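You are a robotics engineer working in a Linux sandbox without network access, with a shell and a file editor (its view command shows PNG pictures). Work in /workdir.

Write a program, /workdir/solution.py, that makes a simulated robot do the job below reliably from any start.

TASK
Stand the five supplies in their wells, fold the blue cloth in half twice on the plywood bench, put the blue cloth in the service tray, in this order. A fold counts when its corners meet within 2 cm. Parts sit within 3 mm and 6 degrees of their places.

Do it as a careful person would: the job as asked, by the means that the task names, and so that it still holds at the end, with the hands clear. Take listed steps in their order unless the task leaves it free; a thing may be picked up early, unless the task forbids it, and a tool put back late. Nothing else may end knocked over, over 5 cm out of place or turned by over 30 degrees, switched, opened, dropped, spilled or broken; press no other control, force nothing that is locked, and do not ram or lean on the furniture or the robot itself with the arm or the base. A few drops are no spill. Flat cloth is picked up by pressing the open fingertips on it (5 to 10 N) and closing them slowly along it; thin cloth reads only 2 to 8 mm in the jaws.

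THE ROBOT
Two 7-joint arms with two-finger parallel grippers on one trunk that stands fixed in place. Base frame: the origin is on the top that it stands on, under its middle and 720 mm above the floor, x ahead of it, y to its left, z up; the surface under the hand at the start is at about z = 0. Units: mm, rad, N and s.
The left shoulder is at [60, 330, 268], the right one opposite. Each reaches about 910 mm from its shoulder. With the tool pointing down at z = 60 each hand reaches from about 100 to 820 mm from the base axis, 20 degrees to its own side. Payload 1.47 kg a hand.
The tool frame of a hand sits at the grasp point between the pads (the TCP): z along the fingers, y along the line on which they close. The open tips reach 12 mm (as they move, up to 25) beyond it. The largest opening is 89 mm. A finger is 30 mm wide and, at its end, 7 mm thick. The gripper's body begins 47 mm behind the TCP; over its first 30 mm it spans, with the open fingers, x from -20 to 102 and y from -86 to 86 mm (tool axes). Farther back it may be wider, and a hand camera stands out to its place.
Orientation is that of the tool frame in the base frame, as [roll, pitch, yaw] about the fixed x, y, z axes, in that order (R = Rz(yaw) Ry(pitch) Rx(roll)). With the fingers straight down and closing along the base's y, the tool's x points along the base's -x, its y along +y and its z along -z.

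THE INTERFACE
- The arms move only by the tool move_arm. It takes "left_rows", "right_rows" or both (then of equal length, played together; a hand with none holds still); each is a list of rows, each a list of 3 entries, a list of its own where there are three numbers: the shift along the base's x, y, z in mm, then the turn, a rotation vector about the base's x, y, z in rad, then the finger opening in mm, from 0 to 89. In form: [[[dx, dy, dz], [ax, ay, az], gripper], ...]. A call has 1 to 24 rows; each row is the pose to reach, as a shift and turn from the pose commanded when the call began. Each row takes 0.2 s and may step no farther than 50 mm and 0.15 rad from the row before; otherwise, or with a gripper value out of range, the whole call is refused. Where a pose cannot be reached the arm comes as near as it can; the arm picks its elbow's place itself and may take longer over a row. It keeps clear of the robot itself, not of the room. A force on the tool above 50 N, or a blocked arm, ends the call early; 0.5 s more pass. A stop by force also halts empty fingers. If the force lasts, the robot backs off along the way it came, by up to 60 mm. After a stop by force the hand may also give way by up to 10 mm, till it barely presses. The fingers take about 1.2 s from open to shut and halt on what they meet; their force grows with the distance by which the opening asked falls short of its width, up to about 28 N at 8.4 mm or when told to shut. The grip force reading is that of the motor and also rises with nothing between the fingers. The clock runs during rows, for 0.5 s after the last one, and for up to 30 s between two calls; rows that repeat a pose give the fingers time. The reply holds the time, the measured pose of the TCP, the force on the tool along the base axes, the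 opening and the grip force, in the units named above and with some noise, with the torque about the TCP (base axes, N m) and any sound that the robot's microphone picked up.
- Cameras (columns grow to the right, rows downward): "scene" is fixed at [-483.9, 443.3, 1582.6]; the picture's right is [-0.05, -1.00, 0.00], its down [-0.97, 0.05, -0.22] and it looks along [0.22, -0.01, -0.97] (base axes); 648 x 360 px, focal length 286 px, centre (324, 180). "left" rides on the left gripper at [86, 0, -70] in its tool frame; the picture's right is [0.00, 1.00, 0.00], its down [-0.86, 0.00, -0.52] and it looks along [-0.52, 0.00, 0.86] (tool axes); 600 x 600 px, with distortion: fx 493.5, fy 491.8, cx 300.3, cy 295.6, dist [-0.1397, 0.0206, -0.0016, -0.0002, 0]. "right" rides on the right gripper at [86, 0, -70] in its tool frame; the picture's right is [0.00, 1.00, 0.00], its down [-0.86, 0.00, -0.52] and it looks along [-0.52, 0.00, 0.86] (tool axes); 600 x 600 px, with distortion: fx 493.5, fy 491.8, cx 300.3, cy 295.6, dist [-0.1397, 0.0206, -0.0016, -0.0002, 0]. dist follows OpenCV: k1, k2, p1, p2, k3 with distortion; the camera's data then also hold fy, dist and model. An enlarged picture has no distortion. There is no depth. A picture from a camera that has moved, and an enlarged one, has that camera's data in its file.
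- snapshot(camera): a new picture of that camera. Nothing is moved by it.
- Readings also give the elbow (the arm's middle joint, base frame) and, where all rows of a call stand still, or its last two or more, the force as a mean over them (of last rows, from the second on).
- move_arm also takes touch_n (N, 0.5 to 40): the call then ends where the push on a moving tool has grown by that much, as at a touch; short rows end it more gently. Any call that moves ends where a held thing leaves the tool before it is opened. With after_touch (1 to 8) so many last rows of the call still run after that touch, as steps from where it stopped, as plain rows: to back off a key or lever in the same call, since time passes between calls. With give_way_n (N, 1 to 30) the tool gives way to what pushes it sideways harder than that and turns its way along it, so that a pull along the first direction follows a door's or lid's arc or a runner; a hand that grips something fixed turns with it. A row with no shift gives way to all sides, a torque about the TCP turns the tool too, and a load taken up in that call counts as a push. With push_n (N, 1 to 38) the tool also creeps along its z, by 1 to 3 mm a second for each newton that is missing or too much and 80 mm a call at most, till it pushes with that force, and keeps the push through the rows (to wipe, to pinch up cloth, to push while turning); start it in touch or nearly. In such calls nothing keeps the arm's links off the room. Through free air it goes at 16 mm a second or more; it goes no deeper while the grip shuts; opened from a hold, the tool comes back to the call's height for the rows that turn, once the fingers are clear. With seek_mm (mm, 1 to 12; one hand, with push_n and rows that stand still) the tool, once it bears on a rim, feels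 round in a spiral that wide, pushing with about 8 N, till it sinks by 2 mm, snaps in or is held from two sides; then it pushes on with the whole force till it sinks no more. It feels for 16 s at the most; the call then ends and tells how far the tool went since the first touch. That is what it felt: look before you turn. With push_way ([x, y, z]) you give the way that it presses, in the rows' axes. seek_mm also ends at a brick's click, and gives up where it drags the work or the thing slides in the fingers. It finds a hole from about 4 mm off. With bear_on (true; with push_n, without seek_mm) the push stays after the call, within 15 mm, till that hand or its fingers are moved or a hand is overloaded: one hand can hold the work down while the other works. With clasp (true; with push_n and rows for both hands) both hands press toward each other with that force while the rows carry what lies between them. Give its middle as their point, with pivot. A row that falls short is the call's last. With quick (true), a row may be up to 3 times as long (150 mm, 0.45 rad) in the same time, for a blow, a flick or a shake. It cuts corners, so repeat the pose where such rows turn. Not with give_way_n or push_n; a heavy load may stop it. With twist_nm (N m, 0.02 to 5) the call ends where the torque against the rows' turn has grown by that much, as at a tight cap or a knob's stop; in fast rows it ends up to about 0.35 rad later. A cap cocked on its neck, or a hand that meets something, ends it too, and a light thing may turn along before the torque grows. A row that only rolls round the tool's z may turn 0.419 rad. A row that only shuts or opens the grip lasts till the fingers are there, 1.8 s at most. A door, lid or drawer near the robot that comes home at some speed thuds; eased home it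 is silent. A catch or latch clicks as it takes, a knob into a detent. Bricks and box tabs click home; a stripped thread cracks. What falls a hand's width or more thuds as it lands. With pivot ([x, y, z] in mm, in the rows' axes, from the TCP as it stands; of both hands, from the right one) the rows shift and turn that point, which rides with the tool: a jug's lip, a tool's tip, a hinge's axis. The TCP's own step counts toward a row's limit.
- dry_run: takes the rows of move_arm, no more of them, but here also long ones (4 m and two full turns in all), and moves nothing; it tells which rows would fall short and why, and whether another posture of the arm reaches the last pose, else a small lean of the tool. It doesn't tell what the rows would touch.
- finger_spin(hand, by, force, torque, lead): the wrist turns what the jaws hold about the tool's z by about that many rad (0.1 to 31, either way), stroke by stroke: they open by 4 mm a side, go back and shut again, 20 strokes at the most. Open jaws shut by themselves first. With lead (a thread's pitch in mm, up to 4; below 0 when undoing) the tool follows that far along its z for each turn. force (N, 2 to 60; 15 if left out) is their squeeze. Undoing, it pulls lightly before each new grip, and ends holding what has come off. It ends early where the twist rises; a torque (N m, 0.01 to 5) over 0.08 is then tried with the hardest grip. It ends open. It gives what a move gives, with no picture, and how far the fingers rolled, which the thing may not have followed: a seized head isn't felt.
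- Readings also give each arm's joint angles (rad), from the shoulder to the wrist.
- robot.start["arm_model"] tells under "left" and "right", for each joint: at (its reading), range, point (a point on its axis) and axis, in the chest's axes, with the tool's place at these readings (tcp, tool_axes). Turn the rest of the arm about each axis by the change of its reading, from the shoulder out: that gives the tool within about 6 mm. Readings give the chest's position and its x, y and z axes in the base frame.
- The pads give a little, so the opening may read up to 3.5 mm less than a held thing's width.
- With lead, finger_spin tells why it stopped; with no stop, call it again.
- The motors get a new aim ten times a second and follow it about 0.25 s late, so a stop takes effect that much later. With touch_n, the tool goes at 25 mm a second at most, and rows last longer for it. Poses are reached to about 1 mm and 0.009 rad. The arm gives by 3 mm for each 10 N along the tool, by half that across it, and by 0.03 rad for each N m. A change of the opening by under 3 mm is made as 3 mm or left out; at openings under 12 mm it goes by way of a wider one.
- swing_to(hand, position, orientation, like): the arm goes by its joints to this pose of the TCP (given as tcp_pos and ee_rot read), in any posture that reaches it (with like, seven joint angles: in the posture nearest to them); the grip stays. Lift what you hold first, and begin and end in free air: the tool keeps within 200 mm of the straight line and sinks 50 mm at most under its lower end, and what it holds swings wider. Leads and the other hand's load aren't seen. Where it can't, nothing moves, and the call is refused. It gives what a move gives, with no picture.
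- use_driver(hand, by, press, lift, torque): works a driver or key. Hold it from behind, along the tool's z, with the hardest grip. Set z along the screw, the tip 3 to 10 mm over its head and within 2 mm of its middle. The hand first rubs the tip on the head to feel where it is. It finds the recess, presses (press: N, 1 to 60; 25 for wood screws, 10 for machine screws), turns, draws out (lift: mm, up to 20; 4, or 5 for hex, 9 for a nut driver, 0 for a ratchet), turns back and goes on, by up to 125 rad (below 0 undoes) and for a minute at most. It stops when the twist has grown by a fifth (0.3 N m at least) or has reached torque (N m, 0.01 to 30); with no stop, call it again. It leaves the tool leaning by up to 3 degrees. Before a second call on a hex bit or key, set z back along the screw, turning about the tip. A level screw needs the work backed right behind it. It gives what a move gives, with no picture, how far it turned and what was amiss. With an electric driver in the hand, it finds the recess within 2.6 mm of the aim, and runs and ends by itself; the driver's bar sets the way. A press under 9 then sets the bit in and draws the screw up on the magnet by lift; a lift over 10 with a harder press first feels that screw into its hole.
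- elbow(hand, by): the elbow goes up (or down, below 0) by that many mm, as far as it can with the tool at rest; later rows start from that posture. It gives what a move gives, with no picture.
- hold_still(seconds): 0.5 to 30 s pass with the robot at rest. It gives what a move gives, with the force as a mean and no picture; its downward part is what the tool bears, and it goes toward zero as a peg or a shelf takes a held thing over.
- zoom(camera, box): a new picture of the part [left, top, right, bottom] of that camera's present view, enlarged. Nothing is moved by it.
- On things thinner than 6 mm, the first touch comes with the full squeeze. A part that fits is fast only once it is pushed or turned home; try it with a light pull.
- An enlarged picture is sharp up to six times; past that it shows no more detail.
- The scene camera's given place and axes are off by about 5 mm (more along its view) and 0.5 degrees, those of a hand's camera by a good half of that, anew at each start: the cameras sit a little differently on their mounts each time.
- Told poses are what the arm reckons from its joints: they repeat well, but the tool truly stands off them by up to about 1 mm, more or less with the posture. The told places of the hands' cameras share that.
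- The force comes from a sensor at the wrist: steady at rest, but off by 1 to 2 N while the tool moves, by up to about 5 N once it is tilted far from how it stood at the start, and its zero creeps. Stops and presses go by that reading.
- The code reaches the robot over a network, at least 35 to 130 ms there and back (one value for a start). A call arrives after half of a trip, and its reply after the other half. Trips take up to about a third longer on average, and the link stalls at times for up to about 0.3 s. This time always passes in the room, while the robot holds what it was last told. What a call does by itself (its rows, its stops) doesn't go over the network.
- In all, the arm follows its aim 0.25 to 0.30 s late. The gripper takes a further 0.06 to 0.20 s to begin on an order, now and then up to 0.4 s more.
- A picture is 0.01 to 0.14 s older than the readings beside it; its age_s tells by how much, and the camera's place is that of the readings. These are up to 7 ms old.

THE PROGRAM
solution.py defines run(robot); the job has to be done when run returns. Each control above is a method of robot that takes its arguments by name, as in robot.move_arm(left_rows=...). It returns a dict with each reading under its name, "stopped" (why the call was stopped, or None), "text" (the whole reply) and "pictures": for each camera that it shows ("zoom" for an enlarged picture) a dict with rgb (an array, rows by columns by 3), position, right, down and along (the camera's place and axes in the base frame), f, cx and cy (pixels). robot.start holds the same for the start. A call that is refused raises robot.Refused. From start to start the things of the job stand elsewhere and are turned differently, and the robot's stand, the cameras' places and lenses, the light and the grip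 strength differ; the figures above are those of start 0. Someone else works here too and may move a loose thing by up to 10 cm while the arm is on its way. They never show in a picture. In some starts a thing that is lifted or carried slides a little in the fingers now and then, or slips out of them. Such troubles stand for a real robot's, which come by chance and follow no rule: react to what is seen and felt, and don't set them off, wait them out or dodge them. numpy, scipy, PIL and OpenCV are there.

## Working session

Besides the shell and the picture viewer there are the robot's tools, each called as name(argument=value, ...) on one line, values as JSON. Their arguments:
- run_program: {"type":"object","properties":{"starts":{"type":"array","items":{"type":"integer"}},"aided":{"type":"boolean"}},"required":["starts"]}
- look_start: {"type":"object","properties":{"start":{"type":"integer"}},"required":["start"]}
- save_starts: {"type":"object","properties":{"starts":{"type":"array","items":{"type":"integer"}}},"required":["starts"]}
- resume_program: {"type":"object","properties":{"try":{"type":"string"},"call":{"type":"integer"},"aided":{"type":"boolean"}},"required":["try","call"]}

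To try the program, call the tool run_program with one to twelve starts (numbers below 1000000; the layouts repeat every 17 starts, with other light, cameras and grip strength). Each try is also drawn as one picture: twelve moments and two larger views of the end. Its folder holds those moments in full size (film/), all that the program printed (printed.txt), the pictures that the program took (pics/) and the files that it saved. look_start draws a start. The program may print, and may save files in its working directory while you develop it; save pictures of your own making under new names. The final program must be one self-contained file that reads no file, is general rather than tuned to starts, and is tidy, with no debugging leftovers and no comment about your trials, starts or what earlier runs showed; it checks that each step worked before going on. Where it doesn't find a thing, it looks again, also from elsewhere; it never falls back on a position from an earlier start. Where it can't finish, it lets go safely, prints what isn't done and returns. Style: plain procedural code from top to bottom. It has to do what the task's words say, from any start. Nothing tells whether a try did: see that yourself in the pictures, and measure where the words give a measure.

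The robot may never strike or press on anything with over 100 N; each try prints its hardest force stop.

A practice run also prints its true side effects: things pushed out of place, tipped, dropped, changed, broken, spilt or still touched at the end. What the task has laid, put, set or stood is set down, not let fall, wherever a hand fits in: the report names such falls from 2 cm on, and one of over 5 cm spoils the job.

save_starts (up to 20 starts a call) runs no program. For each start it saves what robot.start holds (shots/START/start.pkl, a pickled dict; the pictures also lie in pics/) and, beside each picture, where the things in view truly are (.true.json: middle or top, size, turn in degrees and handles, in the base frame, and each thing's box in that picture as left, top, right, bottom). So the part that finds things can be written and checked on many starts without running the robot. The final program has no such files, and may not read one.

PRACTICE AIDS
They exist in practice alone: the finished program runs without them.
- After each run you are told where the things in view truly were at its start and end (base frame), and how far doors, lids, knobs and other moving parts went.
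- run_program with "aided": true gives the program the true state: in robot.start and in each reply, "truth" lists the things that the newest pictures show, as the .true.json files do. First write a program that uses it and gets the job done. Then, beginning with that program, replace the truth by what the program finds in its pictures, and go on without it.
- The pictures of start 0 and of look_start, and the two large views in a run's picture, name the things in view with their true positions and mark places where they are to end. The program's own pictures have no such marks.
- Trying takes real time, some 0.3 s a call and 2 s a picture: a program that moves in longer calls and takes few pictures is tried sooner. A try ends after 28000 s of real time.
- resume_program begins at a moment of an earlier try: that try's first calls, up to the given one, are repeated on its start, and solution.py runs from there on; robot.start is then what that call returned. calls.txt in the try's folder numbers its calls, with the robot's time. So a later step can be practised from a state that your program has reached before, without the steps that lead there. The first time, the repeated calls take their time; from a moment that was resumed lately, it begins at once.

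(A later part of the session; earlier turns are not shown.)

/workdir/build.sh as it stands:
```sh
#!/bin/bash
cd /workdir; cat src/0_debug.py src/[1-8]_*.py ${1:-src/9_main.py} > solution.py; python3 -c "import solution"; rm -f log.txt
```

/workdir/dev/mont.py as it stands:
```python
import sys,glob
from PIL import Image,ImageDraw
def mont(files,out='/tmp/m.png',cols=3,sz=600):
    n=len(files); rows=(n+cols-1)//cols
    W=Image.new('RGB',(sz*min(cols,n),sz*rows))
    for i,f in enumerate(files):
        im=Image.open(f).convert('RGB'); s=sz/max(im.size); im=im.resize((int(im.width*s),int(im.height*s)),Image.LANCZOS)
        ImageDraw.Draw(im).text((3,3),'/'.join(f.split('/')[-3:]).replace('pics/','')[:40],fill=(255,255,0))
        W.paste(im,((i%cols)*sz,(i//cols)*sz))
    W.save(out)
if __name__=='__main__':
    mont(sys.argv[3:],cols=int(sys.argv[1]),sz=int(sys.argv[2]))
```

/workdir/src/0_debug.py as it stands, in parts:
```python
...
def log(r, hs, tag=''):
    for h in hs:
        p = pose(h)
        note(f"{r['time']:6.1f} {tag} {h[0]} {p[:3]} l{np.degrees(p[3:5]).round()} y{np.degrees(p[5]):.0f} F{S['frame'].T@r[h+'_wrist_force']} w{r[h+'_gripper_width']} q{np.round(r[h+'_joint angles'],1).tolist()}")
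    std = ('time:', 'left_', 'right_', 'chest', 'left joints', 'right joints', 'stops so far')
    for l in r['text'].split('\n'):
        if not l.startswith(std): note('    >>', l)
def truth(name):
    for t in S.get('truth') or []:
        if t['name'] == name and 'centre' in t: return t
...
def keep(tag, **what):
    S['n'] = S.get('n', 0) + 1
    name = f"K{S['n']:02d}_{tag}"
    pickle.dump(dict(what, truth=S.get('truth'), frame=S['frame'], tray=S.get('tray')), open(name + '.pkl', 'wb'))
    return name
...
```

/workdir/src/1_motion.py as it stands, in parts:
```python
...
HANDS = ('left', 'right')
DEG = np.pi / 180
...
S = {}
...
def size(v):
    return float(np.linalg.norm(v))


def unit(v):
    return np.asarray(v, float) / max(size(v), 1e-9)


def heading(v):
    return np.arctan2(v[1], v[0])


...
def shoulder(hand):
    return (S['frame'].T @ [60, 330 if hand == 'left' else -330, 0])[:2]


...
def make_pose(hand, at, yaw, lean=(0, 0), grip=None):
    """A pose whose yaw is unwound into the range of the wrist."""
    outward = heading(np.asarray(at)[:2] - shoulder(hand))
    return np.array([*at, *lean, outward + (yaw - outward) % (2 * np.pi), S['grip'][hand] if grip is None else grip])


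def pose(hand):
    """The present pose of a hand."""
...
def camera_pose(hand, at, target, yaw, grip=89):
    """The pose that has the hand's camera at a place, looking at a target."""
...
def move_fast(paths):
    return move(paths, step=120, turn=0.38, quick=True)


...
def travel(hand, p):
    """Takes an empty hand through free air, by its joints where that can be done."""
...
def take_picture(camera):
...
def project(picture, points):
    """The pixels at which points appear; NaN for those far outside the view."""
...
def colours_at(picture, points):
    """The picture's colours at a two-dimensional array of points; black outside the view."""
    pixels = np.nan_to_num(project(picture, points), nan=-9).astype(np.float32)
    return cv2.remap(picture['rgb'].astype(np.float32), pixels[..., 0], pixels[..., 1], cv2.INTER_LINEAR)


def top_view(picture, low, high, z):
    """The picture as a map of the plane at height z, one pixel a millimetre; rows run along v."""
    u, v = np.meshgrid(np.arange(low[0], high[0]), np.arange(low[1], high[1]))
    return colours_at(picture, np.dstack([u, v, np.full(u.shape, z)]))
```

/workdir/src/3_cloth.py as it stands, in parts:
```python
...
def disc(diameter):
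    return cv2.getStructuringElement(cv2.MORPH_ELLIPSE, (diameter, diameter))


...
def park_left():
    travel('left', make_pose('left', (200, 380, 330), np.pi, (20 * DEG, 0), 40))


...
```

View /tmp/m.png

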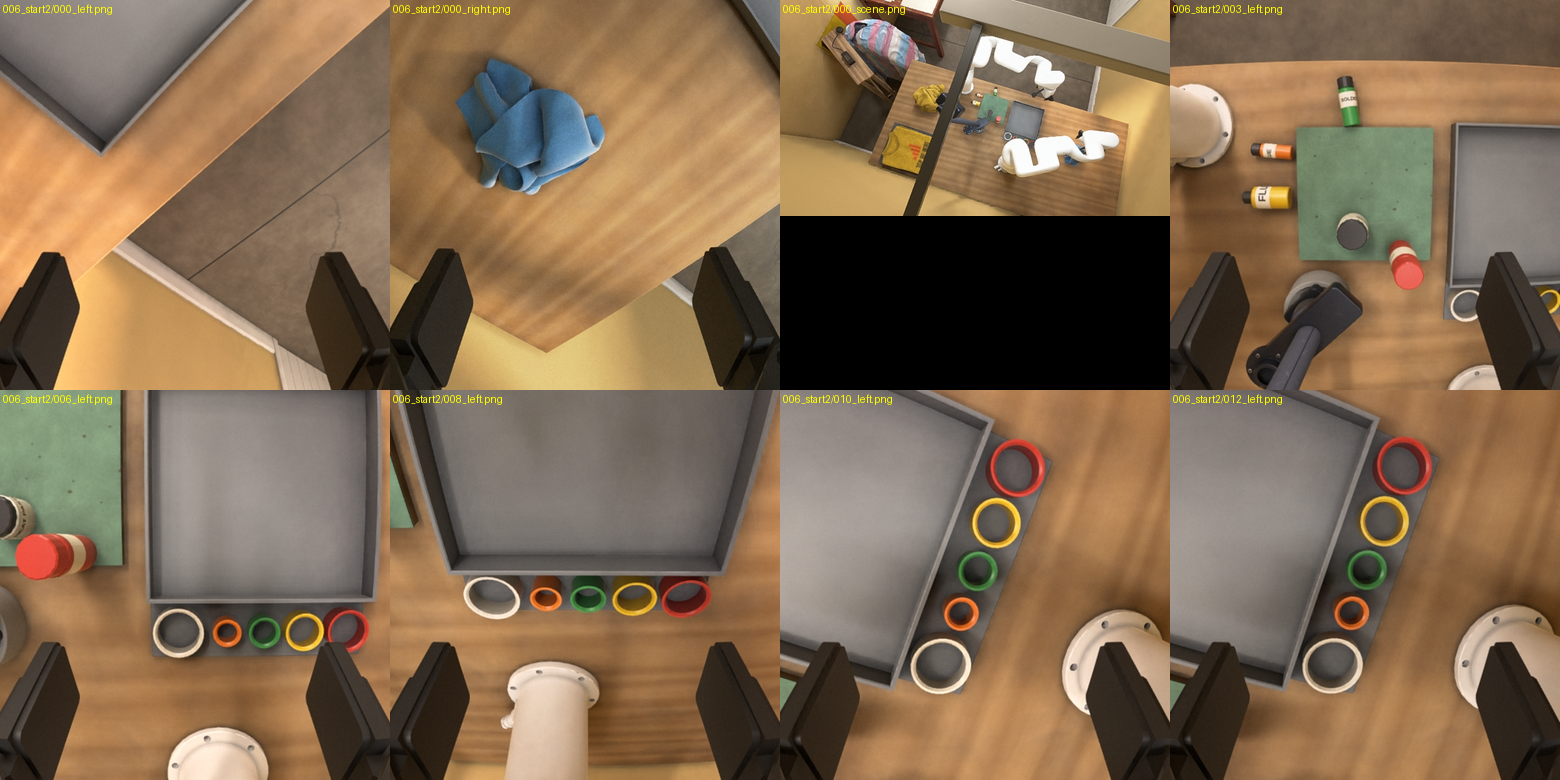

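```bash
cd /workdir && python3 -c "
import json
for t in json.load(open('shots/0/pics/000_scene.true.json'))['things']: print(json.dumps(t)[:520])
" ; cat runs/006_start2/pics/006_left.json; echo; python3 - <<'EOF'
import cv2,numpy as np
a=cv2.imread('/workdir/runs/006_start2/pics/008_left.png')[250:380,90:510]
b=cv2.imread('/workdir/runs/006_start2/pics/006_left.png')[300:430,180:600]
cv2.imwrite('/tmp/m.png',cv2.resize(np.vstack([a,b]),None,fx=3.5,fy=3.5,interpolation=cv2.INTER_CUBIC))
EOF
```

```text
{"name": "contact spray can", "centre": [162.0, -55.0, 62.0], "size": [38.0, 38.0, 100.0], "yaw": 104.0, "tilt": 0, "foot_top_z": [12.0, 112.0], "box": [402, 119, 413, 132]}
{"name": "flux bottle", "centre": [249.0, 13.0, 47.0], "size": [32.0, 32.0, 70.0], "yaw": -58.0, "tilt": 0, "foot_top_z": [12.0, 82.0], "box": [390, 109, 397, 119]}
{"name": "solder tube", "centre": [131.0, 18.0, 47.0], "size": [24.0, 24.0, 70.0], "yaw": -116.0, "tilt": 0, "foot_top_z": [12.0, 82.0], "box": [391, 128, 398, 137]}
{"name": "paste jar", "centre": [175.0, 136.0, 36.0], "size": [44.0, 44.0, 48.0], "yaw": -151.0, "tilt": 0, "foot_top_z": [12.0, 60.0], "box": [369, 122, 377, 132]}
{"name": "blue cloth", "centre": [616.0, -557.0, 20.0], "corners": [[537.0, -467.0, 13.0], [538.0, -608.0, 9.0], [680.0, -662.0, 4.0], [697.0, -531.0, 16.0]], "top_z": 63.0, "own_corners": [[680.0, -662.0, 4.0], [686.0, -559.0, 2.0], [576.0, -476.0, 1.0], [577.0, -641.0, 5.0]], "lies_open": 0.24, "box": [462, 44, 492, 72]}
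{"name": "plywood bench", "top": [134.0, -219.0, 0.0], "size": [1740.0, 840.0], "yaw": 135.0}
{"name": "service tray", "top": [370.0, -153.0, 4.0], "size": [236.0, 236.0], "yaw": 135.0}
{"name": "service tray", "centre": [346.0, -177.0, 15.0], "size": [244.0, 312.0, 30.0], "yaw": 135.0, "tilt": 0, "foot_top_z": [0.0, 30.0], "box": [389, 70, 454, 131]}
{"name": "supplies mat", "centre": [203.0, 25.0, 6.0], "size": [200.0, 200.0, 12.0], "yaw": 136.0, "tilt": 0, "foot_top_z": [0.0, 12.0], "box": [367, 102, 414, 146]}
{"position": [242.6, -108.7, 352.5], "right": [0.7078, -0.7064, -0.0022], "down": [-0.7006, -0.7024, 0.1258], "along": [-0.0904, -0.0876, -0.9921], "f": 493.5, "cx": 300.3, "cy": 295.6, "fy": 491.8, "dist": [-0.1397, 0.0206, -0.0016, -0.0002, 0], "model": "radial", "age_s": 0.025}
```

View /tmp/m.png

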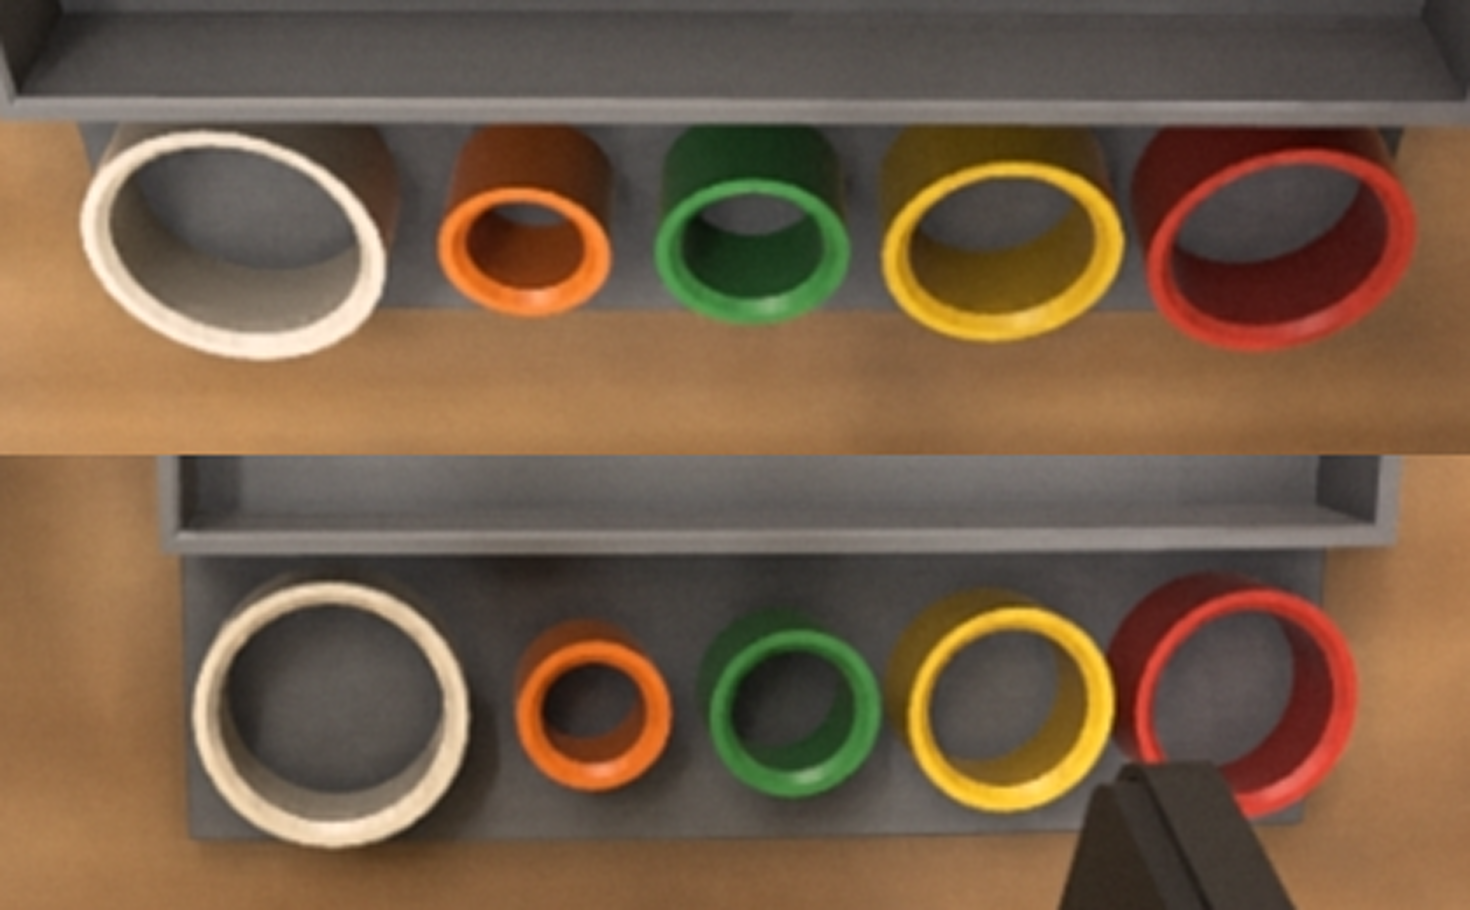

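```bash
cd /workdir && cat > dev/lib.py <<'EOF'
import sys,json,glob,pickle,os,cv2,numpy as np
os.chdir('/tmp')
for f in sorted(glob.glob('/workdir/src/[0-8]_*.py')): exec(compile(open(f).read(),f,'exec'))
os.chdir('/workdir')
LOG=sys.stdout
FRAME=Rot.from_euler('z',-45*DEG).as_matrix()
S['frame']=FRAME
def load(png):
    p=json.load(open(png[:-4]+'.json')); p['rgb']=cv2.imread(png)[...,::-1].copy()
    for k in ('position','right','down','along'): p[k]=FRAME.T@np.array(p[k],float)
    return p
def things(start):
    T={}
    for f in glob.glob(f'/workdir/shots/{start%17}/pics/*.true.json'):
        for t in json.load(open(f))['things']:
            if 'centre' in t: T[t['name']]=dict(t,uv=np.array(t['centre'])@FRAME)
    return T
EOF
cat > /tmp/r1.py <<'EOF'
exec(open('/workdir/dev/lib.py').read())
DIA=np.array([44,20,24,32,38.]); OFF=np.array([-94,-40,0,46,96.])
def rim_scores(top):
    bright=cv2.GaussianBlur(top.max(2),(0,0),0.7)
    ridge=cv2.morphologyEx(np.log(bright+20),cv2.MORPH_TOPHAT,disc(9)).clip(0,0.3)
    r=np.hypot(*np.mgrid[-34:35,-34:35])
    out=[]
    for d in DIA:
        on=(abs(r-d/2-3)<1.6); off=(abs(abs(r-d/2-3)-4.5)<1.5)
        out.append(cv2.filter2D(ridge,-1,on/on.sum()-off/off.sum()))
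    return out
ims=[]
for s in (2,8,14):
    T=things(s); w=T['service tray']['uv'][:2]-[0,122]
    for f in sorted(glob.glob(f'runs/006_start{s}/pics/0*_left.png'))[1:5]:
        p=load(f); low=np.round(w-[150,50]); top=top_view(p,low,low+[300,100],30.)
        sc=rim_scores(top); res=[]
        for k in range(5):
            x0=int(150+OFF[k]); a=sc[k][35:65,x0-15:x0+15]; i,j=np.unravel_index(a.argmax(),a.shape)
            res.append((x0-15+j-150,i+35-50,round(float(a.max()),2)))
        print(s,f[-12:],p['position'].round(),res)
        ims.append(np.hstack([top[::-1,:,::-1],np.dstack([np.max(sc,0)[::-1].clip(0,1)*1000]*3)]))
cv2.imwrite('/tmp/m.png',np.hstack([np.vstack(ims[:6]),np.vstack(ims[6:12])]).clip(0,255))
EOF
python3 /tmp/r1.py
```

```text
2 003_left.png [ 70. 231. 480.] [(np.int64(-93), np.int64(4), 0.2), (np.int64(-27), np.int64(10), 0.01), (np.int64(14), np.int64(14), 0.01), (np.int64(41), np.int64(5), 0.16), (np.int64(81), np.int64(7), 0.02)]
2 006_left.png [248.  95. 352.] [(np.int64(-90), np.int64(2), 0.26), (np.int64(-40), np.int64(3), 0.26), (np.int64(0), np.int64(3), 0.28), (np.int64(43), np.int64(3), 0.27), (np.int64(92), np.int64(3), 0.21)]
2 008_left.png [319. 201. 249.] [(np.int64(-87), np.int64(5), 0.25), (np.int64(-37), np.int64(6), 0.27), (np.int64(2), np.int64(6), 0.22), (np.int64(45), np.int64(6), 0.27), (np.int64(94), np.int64(6), 0.26)]
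2 010_left.png [338.  65. 289.] [(np.int64(-88), np.int64(3), 0.26), (np.int64(-38), np.int64(4), 0.27), (np.int64(1), np.int64(4), 0.29), (np.int64(43), np.int64(4), 0.26), (np.int64(92), np.int64(4), 0.27)]
8 004_left.png [120. 230. 480.] [(np.int64(-91), np.int64(-3), 0.27), (np.int64(-55), np.int64(-11), 0.04), (np.int64(-1), np.int64(1), 0.01), (np.int64(38), np.int64(3), 0.04), (np.int64(100), np.int64(-3), 0.0)]
8 006_left.png [338.  61. 322.] [(np.int64(-91), np.int64(1), 0.28), (np.int64(-39), np.int64(1), 0.28), (np.int64(0), np.int64(1), 0.27), (np.int64(44), np.int64(1), 0.27), (np.int64(93), np.int64(1), 0.26)]
8 008_left.png [369. 199. 251.] [(np.int64(-90), np.int64(3), 0.27), (np.int64(-38), np.int64(3), 0.28), (np.int64(2), np.int64(3), 0.2), (np.int64(45), np.int64(3), 0.28), (np.int64(95), np.int64(3), 0.24)]
8 010_left.png [378.  19. 298.] [(np.int64(-91), np.int64(-1), 0.26), (np.int64(-39), np.int64(-1), 0.26), (np.int64(0), np.int64(-1), 0.28), (np.int64(44), np.int64(-1), 0.28), (np.int64(93), np.int64(-1), 0.27)]
14 003_left.png [ 71. 227. 480.] [(np.int64(-92), np.int64(5), 0.23), (np.int64(-40), np.int64(-1), 0.01), (np.int64(-11), np.int64(7), 0.02), (np.int64(41), np.int64(5), 0.11), (np.int64(81), np.int64(-4), 0.04)]
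14 006_left.png [247.  95. 354.] [(np.int64(-88), np.int64(3), 0.24), (np.int64(-38), np.int64(4), 0.27), (np.int64(1), np.int64(3), 0.28), (np.int64(44), np.int64(3), 0.26), (np.int64(93), np.int64(3), 0.18)]
14 008_left.png [319. 199. 250.] [(np.int64(-85), np.int64(7), 0.22), (np.int64(-35), np.int64(7), 0.27), (np.int64(3), np.int64(7), 0.24), (np.int64(46), np.int64(7), 0.25), (np.int64(94), np.int64(7), 0.23)]
14 010_left.png [338.  64. 290.] [(np.int64(-86), np.int64(1), 0.25), (np.int64(-36), np.int64(1), 0.27), (np.int64(3), np.int64(1), 0.29), (np.int64(45), np.int64(1), 0.26), (np.int64(94), np.int64(0), 0.25)][ WARN:0@0.920] global loadsave.cpp:1063 imwrite_ Unsupported depth image for selected encoder is fallbacked to CV_8U.
```

View /tmp/m.png

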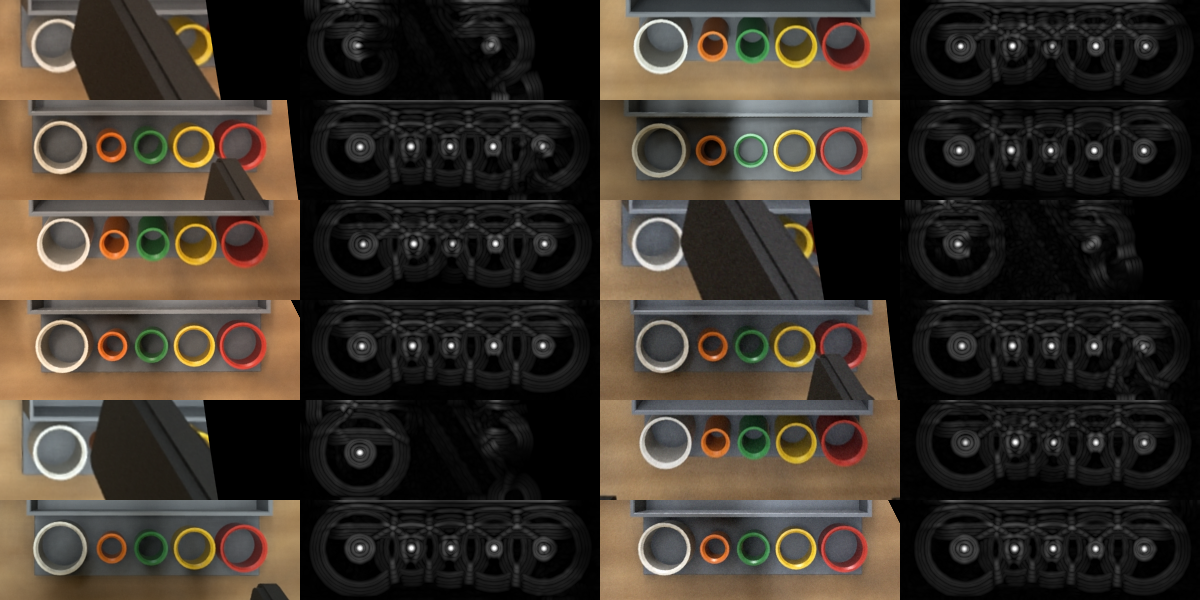

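```bash
cd /workdir && cat > /tmp/r2.py <<'EOF'
exec(open('/tmp/r1.py').read().split('ims=[]')[0])
np.set_printoptions(precision=2,suppress=True)
OFF=np.array([-91.5,-39.5,0,43.5,93.])
def rim_fit(p,c,R,z):
    a=np.linspace(0,2*np.pi,60,endpoint=False); rays=np.stack([np.cos(a),np.sin(a)],1)
    for reach in (2.4,1.6):
        r=R+np.arange(-reach,reach+.01,0.1)
        pts=c+rays[:,None]*r[None,:,None]
        at=lambda d: colours_at(p,np.dstack([pts+rays[:,None]*d,np.full(pts.shape[:2],z)]))
        g=np.linalg.norm(at(0.6)-at(-0.6),axis=2); g=cv2.GaussianBlur(g,(7,1),0)
        i=g.argmax(1); ok=(i>0)&(i<len(r)-1)&(g.max(1)>12)
        f=least_squares(lambda x:(rays@x[:2]+x[2]-r[i]+R)[ok],np.zeros(3),loss='cauchy',f_scale=0.2)
        c=c+f.x[:2]; Rm=R+f.x[2]
    return c,Rm,np.mean(abs(f.fun)<0.4)*ok.mean()
obs=[]
for si,s in enumerate((2,8,14)):
    T=things(s); w=T['service tray']['uv'][:2]-[0,122]
    for f in sorted(glob.glob(f'runs/006_start{s}/pics/0*_left.png'))[2:6]:
        p=load(f); low=np.round(w-[150,50]); top=top_view(p,low,low+[300,100],30.)
        sc=rim_scores(top); res=[]
        for k in range(5):
            x0=int(150+OFF[k]); a=sc[k][35:65,x0-15:x0+15]; i,j=np.unravel_index(a.argmax(),a.shape)
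            if a.max()<0.15: continue
            c,R,q=rim_fit(p,low+[x0-15+j,i+35],DIA[k]/2+5,30.)
            res.append((c-w).round(1).tolist()+[round(float(R-DIA[k]/2),2),round(float(q),2)])
            if q>0.5: obs.append((si,w,k,p,project(p,[*c,30.])))
        print(s,f[-12:],p['position'].round(),res)
def corrected(p,x):
    R=np.array([p['right'],p['down'],p['along']]).T
    R2=R@Rot.from_rotvec(x[3:]).as_matrix()
    return dict(p,position=p['position']+R@x[:3],right=R2[:,0],down=R2[:,1],along=R2[:,2])
def res(x):
    r=[]
    for si,w,k,p,px in obs:
        r+=list((project(corrected(p,x[11+6*si:17+6*si]),[w[0]+x[k],w[1]+x[10],x[5+k]])-px)/0.3)
    return np.r_[r,(x[11:].reshape(3,6)/[2,2,3,.005,.005,.005]).ravel()]
f=least_squares(res,np.r_[OFF,[30]*5,0,np.zeros(18)],x_scale='jac')
print(f.x[:11]); print((f.x[11:].reshape(3,6)*[1,1,1,57.3,57.3,57.3])); print(np.std(f.fun[:-18])*0.3)
print(np.sqrt(np.diag(np.linalg.inv(f.jac.T@f.jac)))[:17])
EOF
python3 /tmp/r2.py
```

```text
2 006_left.png [248.  95. 352.] [[-89.6, 1.7, 4.56, 0.98], [-38.7, 1.9, 4.83, 1.0], [0.6, 2.0, 4.72, 1.0], [43.7, 2.2, 4.7, 1.0], [92.7, 2.3, 4.59, 0.82]]
2 008_left.png [319. 201. 249.] [[-86.7, 4.4, 4.4, 1.0], [-36.1, 4.6, 4.72, 1.0], [2.9, 4.8, 4.59, 1.0], [45.9, 4.9, 4.6, 1.0], [94.7, 5.0, 4.49, 1.0]]
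2 010_left.png [338.  65. 289.] [[-88.2, 2.7, 4.39, 1.0], [-37.6, 2.9, 4.73, 1.0], [1.4, 3.1, 4.61, 1.0], [44.3, 3.2, 4.54, 1.0], [93.0, 3.4, 4.41, 1.0]]
2 012_left.png [339.  63. 290.] [[-88.2, 2.5, 4.41, 1.0], [-37.5, 2.7, 4.73, 1.0], [1.5, 2.9, 4.64, 1.0], [44.5, 3.0, 4.58, 1.0], [93.2, 3.2, 4.44, 1.0]]
8 006_left.png [338.  61. 322.] [[-90.2, 1.6, 4.86, 1.0], [-38.7, 1.5, 4.94, 1.0], [0.9, 1.4, 4.84, 1.0], [44.4, 1.4, 4.86, 1.0], [93.6, 1.4, 4.72, 1.0]]
8 008_left.png [369. 199. 251.] [[-89.6, 3.4, 5.13, 1.0], [-37.7, 3.5, 5.1, 1.0], [2.1, 3.6, 5.01, 0.97], [46.0, 3.4, 5.09, 1.0], [95.7, 3.4, 5.04, 0.98]]
8 010_left.png [378.  19. 298.] [[-91.4, -0.5, 5.06, 1.0], [-39.4, -0.6, 5.1, 1.0], [0.4, -0.7, 4.98, 1.0], [44.3, -0.7, 4.97, 1.0], [93.8, -0.8, 4.84, 1.0]]
8 013_left.png [379.  19. 298.] [[-91.2, -0.0, 5.05, 1.0], [-39.3, -0.1, 5.11, 1.0], [0.6, -0.2, 4.97, 1.0], [44.4, -0.3, 4.95, 1.0], [94.0, -0.4, 4.84, 1.0]]
14 006_left.png [247.  95. 354.] [[-87.8, 2.8, 4.37, 1.0], [-37.1, 2.7, 4.71, 1.0], [1.8, 2.7, 4.63, 0.97], [44.8, 2.7, 4.6, 1.0], [93.4, 2.6, 4.45, 0.78]]
14 008_left.png [319. 199. 250.] [[-84.5, 6.3, 4.0, 1.0], [-34.6, 6.2, 4.52, 1.0], [3.9, 6.2, 4.39, 0.98], [46.3, 6.1, 4.33, 1.0], [94.4, 6.0, 4.18, 1.0]]
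14 010_left.png [338.  64. 290.] [[-85.8, 0.2, 4.2, 1.0], [-35.4, 0.2, 4.62, 1.0], [3.3, 0.2, 4.51, 1.0], [45.9, 0.2, 4.41, 1.0], [94.3, 0.2, 4.25, 1.0]]
14 012_left.png [339.  65. 289.] [[-86.0, 0.7, 4.18, 1.0], [-35.6, 0.7, 4.61, 1.0], [3.1, 0.7, 4.49, 1.0], [45.7, 0.6, 4.42, 1.0], [94.1, 0.6, 4.26, 1.0]]
[-91.03 -38.68   1.75  46.44  97.36  25.95  25.67  25.4   25.27  25.04   1.47]
[[  3.93   4.4   -6.19   0.96  -0.77   0.08]
 [-11.49  -2.46  -0.58  -0.18   2.03  -0.14]
 [ -2.28   6.34  -8.06   1.14  -0.05  -0.21]]
0.5927606253590382
[0.13 0.08 0.09 0.13 0.19 0.28 0.24 0.21 0.2  0.21 0.08 0.54 0.67 0.45 0.   0.   0.  ]
```

```bash
cd /workdir && cat > /tmp/r3.py <<'EOF'
exec(open('/workdir/dev/lib.py').read())
for s in range(17):
    st=pickle.load(open(f'shots/{s}/start.pkl','rb')); T=things(s)
    f=lambda k:(np.array(st[k])@FRAME).round().astype(int).tolist()
    print(s,'L',f('left_tcp_pos'),'R',f('right_tcp_pos'),'tray',T['service tray']['uv'][:2].round(),'mat',T['supplies mat']['uv'][:2].round(), round(T['supplies mat']['yaw']+45),
      ' '.join(f"{n.split()[-2][:3]}{'*' if T[n]['tilt'] else ''}({T[n]['uv'][0]:.0f},{T[n]['uv'][1]:.0f})" for n in ('contact spray can','flux bottle','solder tube','glue tube','paste jar') if n in T))
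print([ (k,v) for k,v in T.items() if v['tilt']])
EOF
python3 /tmp/r3.py; python3 dev/mont.py 3 520 shots/{1,5,11,12,14,16}/pics/000_scene.png
```

```text
0 L [298, 254, 304] R [628, -125, 348] tray [370. 120.] mat [126. 161.] 181 spr(153,76) flu(167,185) sol(80,105) pas(28,220)
1 L [328, 327, 243] R [534, -2, 302] tray [270. 120.] mat [ 20. 170.] 180 spr(-52,192) flu(21,176) glu*(-113,127) pas(35,239)
2 L [344, 310, 248] R [631, 41, 314] tray [320. 120.] mat [ 70. 170.] 180 spr(124,84) flu*(-75,167) sol*(46,306) glu*(-66,236) pas(53,122)
3 L [302, 250, 337] R [631, 9, 291] tray [370. 120.] mat [ 99. 161.] 179 spr(143,115) flu*(150,310) pas(17,239)
4 L [345, 309, 320] R [638, -62, 311] tray [370. 120.] mat [ 76. 173.] 176 spr(145,187) flu(95,86) sol(179,265) glu*(153,33)
5 L [323, 331, 326] R [595, -39, 278] tray [320. 120.] mat [ 69. 190.] 186 spr*(102,21) flu(-31,218) pas(76,276)
6 L [301, 250, 310] R [570, 13, 287] tray [370. 120.] mat [110. 170.] 179 spr(88,172) flu(166,111) sol(17,242) glu(107,265) pas(165,174)
7 L [314, 340, 248] R [518, -88, 253] tray [320. 120.] mat [ 62. 169.] 177 spr(127,72) flu(-8,156) sol(58,115) glu*(41,303) pas(131,199)
8 L [319, 227, 346] R [654, -120, 309] tray [370. 120.] mat [120. 170.] 180 spr*(-54,161) flu(52,115) sol*(180,34) glu(218,223) pas*(69,317)
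9 L [363, 288, 222] R [613, -24, 272] tray [370. 120.] mat [104. 183.] 169 spr(164,246) flu(139,86) sol(81,252) glu(72,95) pas(99,181)
10 L [349, 303, 289] R [569, -43, 328] tray [370. 120.] mat [105. 192.] 168 spr(93,201) flu(18,184) sol*(120,52) pas(159,261)
11 L [302, 351, 222] R [637, -70, 284] tray [320. 120.] mat [ 33. 173.] 183 spr*(97,4) pas(55,260)
12 L [308, 242, 307] R [593, 23, 315] tray [370. 120.] mat [121. 177.] 179 spr*(198,337) sol(216,170) pas(116,154)
13 L [316, 338, 328] R [651, -22, 248] tray [320. 120.] mat [ 65. 161.] 179 spr(-16,159) flu*(140,310) sol(136,117) pas(66,250)
14 L [326, 329, 335] R [605, 9, 260] tray [320. 120.] mat [ 72. 167.] 184 spr(37,185) flu*(-78,217) sol(124,159) glu*(-69,148) pas(51,260)
15 L [272, 374, 250] R [494, 48, 319] tray [320. 170.] mat [ 55. 223.] 180 spr(107,199) flu(-32,193) sol(41,136) glu(34,208) pas(62,273)
16 L [377, 337, 280] R [638, -54, 257] tray [320. 120.] mat [ 70. 170.] 180 spr(17,132) flu*(-88,147) sol(24,202) glu(168,239) pas(88,85)Traceback (most recent call last):
  File "/tmp/r3.py", line 7, in <module>
    print([ (k,v) for k,v in T.items() if v['tilt']])
                                          ~^^^^^^^^
KeyError: 'tilt'
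```

View /tmp/m.png

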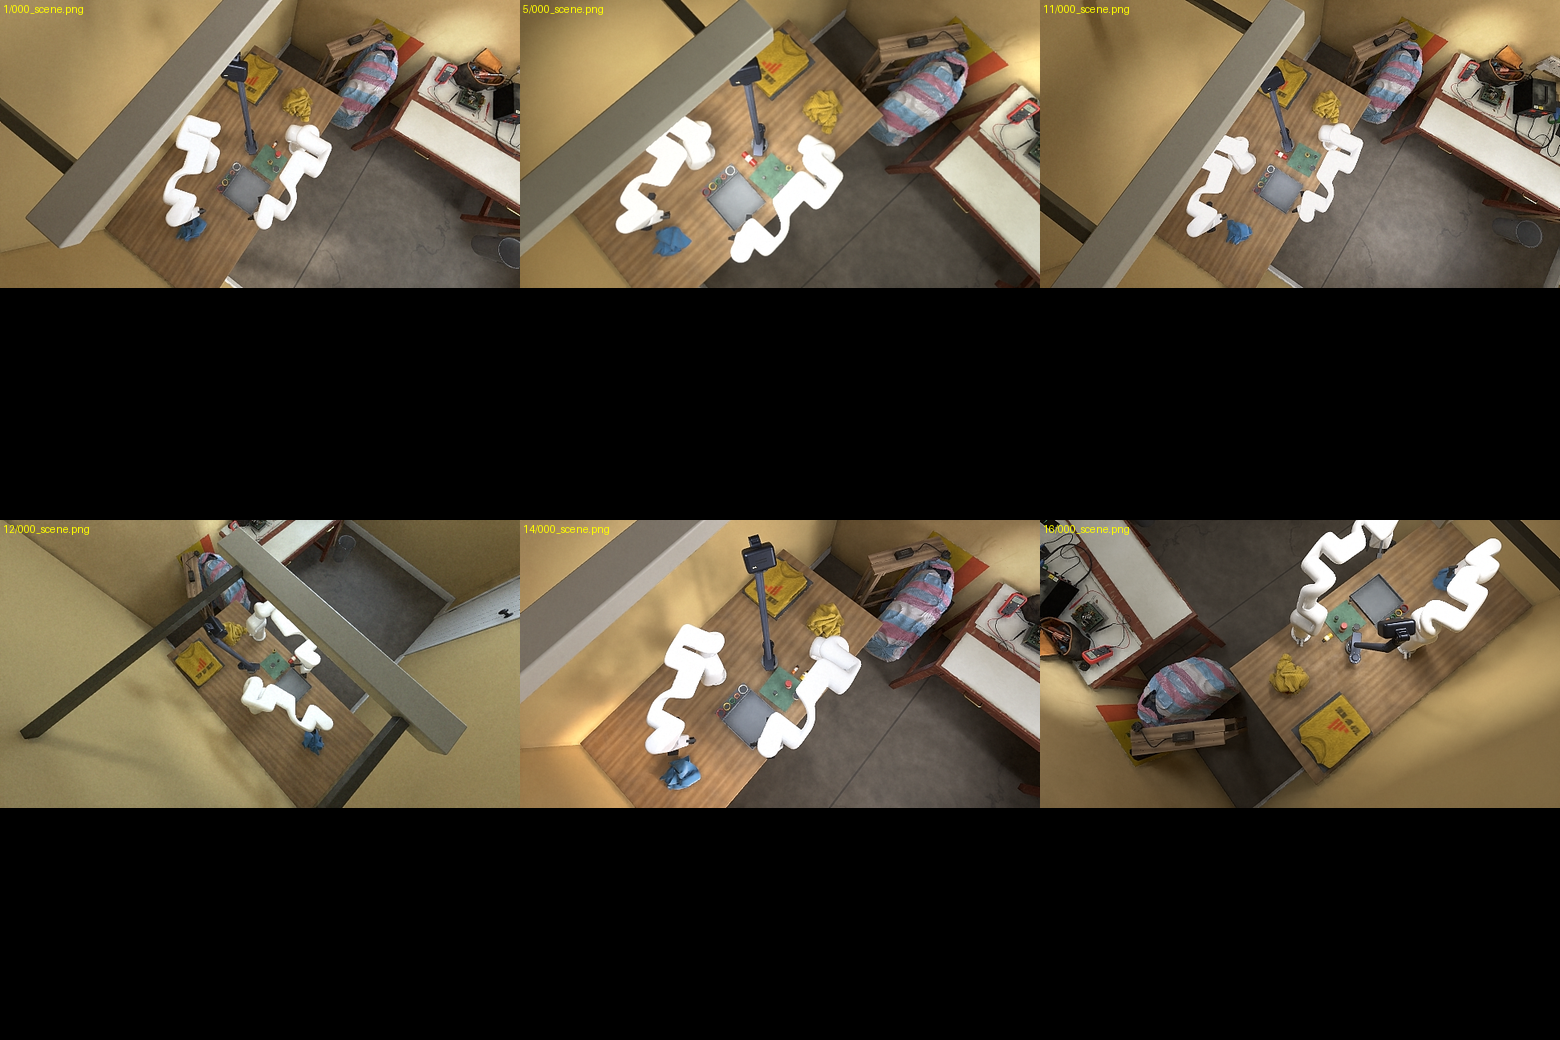

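```bash
cd /workdir && cat > dev/exp_views.py <<'EOF'

def begin(robot):
    S.update(robot=robot, reply=robot.start, truth=robot.start.get('truth'), frame=Rot.from_euler('z', -45 * DEG).as_matrix(), hold={},
             grip={h: 89. for h in HANDS})
    take_picture('scene')
    S['tray'] = (np.array(truth('service tray')['centre']) @ S['frame'])[:2]

def shot(hand, tag):
    p = take_picture(hand); keep(tag, picture=p, pose=pose(hand), hand=hand, q=S['reply'][hand+'_joint angles'])

def run(robot):
    begin(robot)
    w = S['tray'] - [0, 122]
    travel('right', make_pose('right', (720, -230, 330), np.pi))
    travel('left', camera_pose('left', np.array([200., 140, 560]), [200, 140, 0], np.pi)); shot('left', 'over')
    things = {t['name']: t for t in S['truth'] if 'tilt' in t}
    travel('left', camera_pose('left', np.array([90., 200, 480]), [60, 170, 0], 150*DEG)); shot('left', 'over')
    things.update({t['name']: t for t in S['truth'] if 'tilt' in t})
    travel('left', make_pose('left', (70, 170, 330), np.pi)); shot('left', 'over')
    move_fast({'left': [make_pose('left', (70, 170, 330), 90*DEG)]*2}); shot('left', 'over')
    for name in ('contact spray can','flux bottle','solder tube','glue tube','paste jar'):
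        if name in things:
            at = (np.array(things[name]['centre']) @ S['frame'])[:2]
            if size(at - shoulder('left')) < 200: at = shoulder('left') + unit(at - shoulder('left')) * 200
            move_fast({'left': [make_pose('left', (*at, 180), heading(at - shoulder('left')) + np.pi)]*2}); shot('left', name.split()[-2])
    for hand in HANDS:
        out = heading(w - shoulder(hand))
        if hand == 'left': move_fast({'left': [make_pose('left', (200, 150, 260), np.pi)]})
        travel(hand, make_pose(hand, (*w, 230), out + 50*DEG)); shot(hand, 'cal')
        for z, yaw in ((230, 135), (230, 225), (230, 310), (140, 280), (140, 190), (140, 100), (330, 100), (330, 270)):
            move_fast({hand: [make_pose(hand, (*w, z), out + yaw*DEG)]*2}); shot(hand, 'cal')
        robot.hold_still(seconds=1); shot(hand, 'cal')
        travel(hand, camera_pose(hand, np.array([*(w + [0, 60]), 560]), [*w, 0], out + np.pi)); shot(hand, 'cal')
        if hand == 'left': park_left()
    print('done', S['reply']['time'])
EOF
./build.sh dev/exp_views.py
```

```text
(no output)
```

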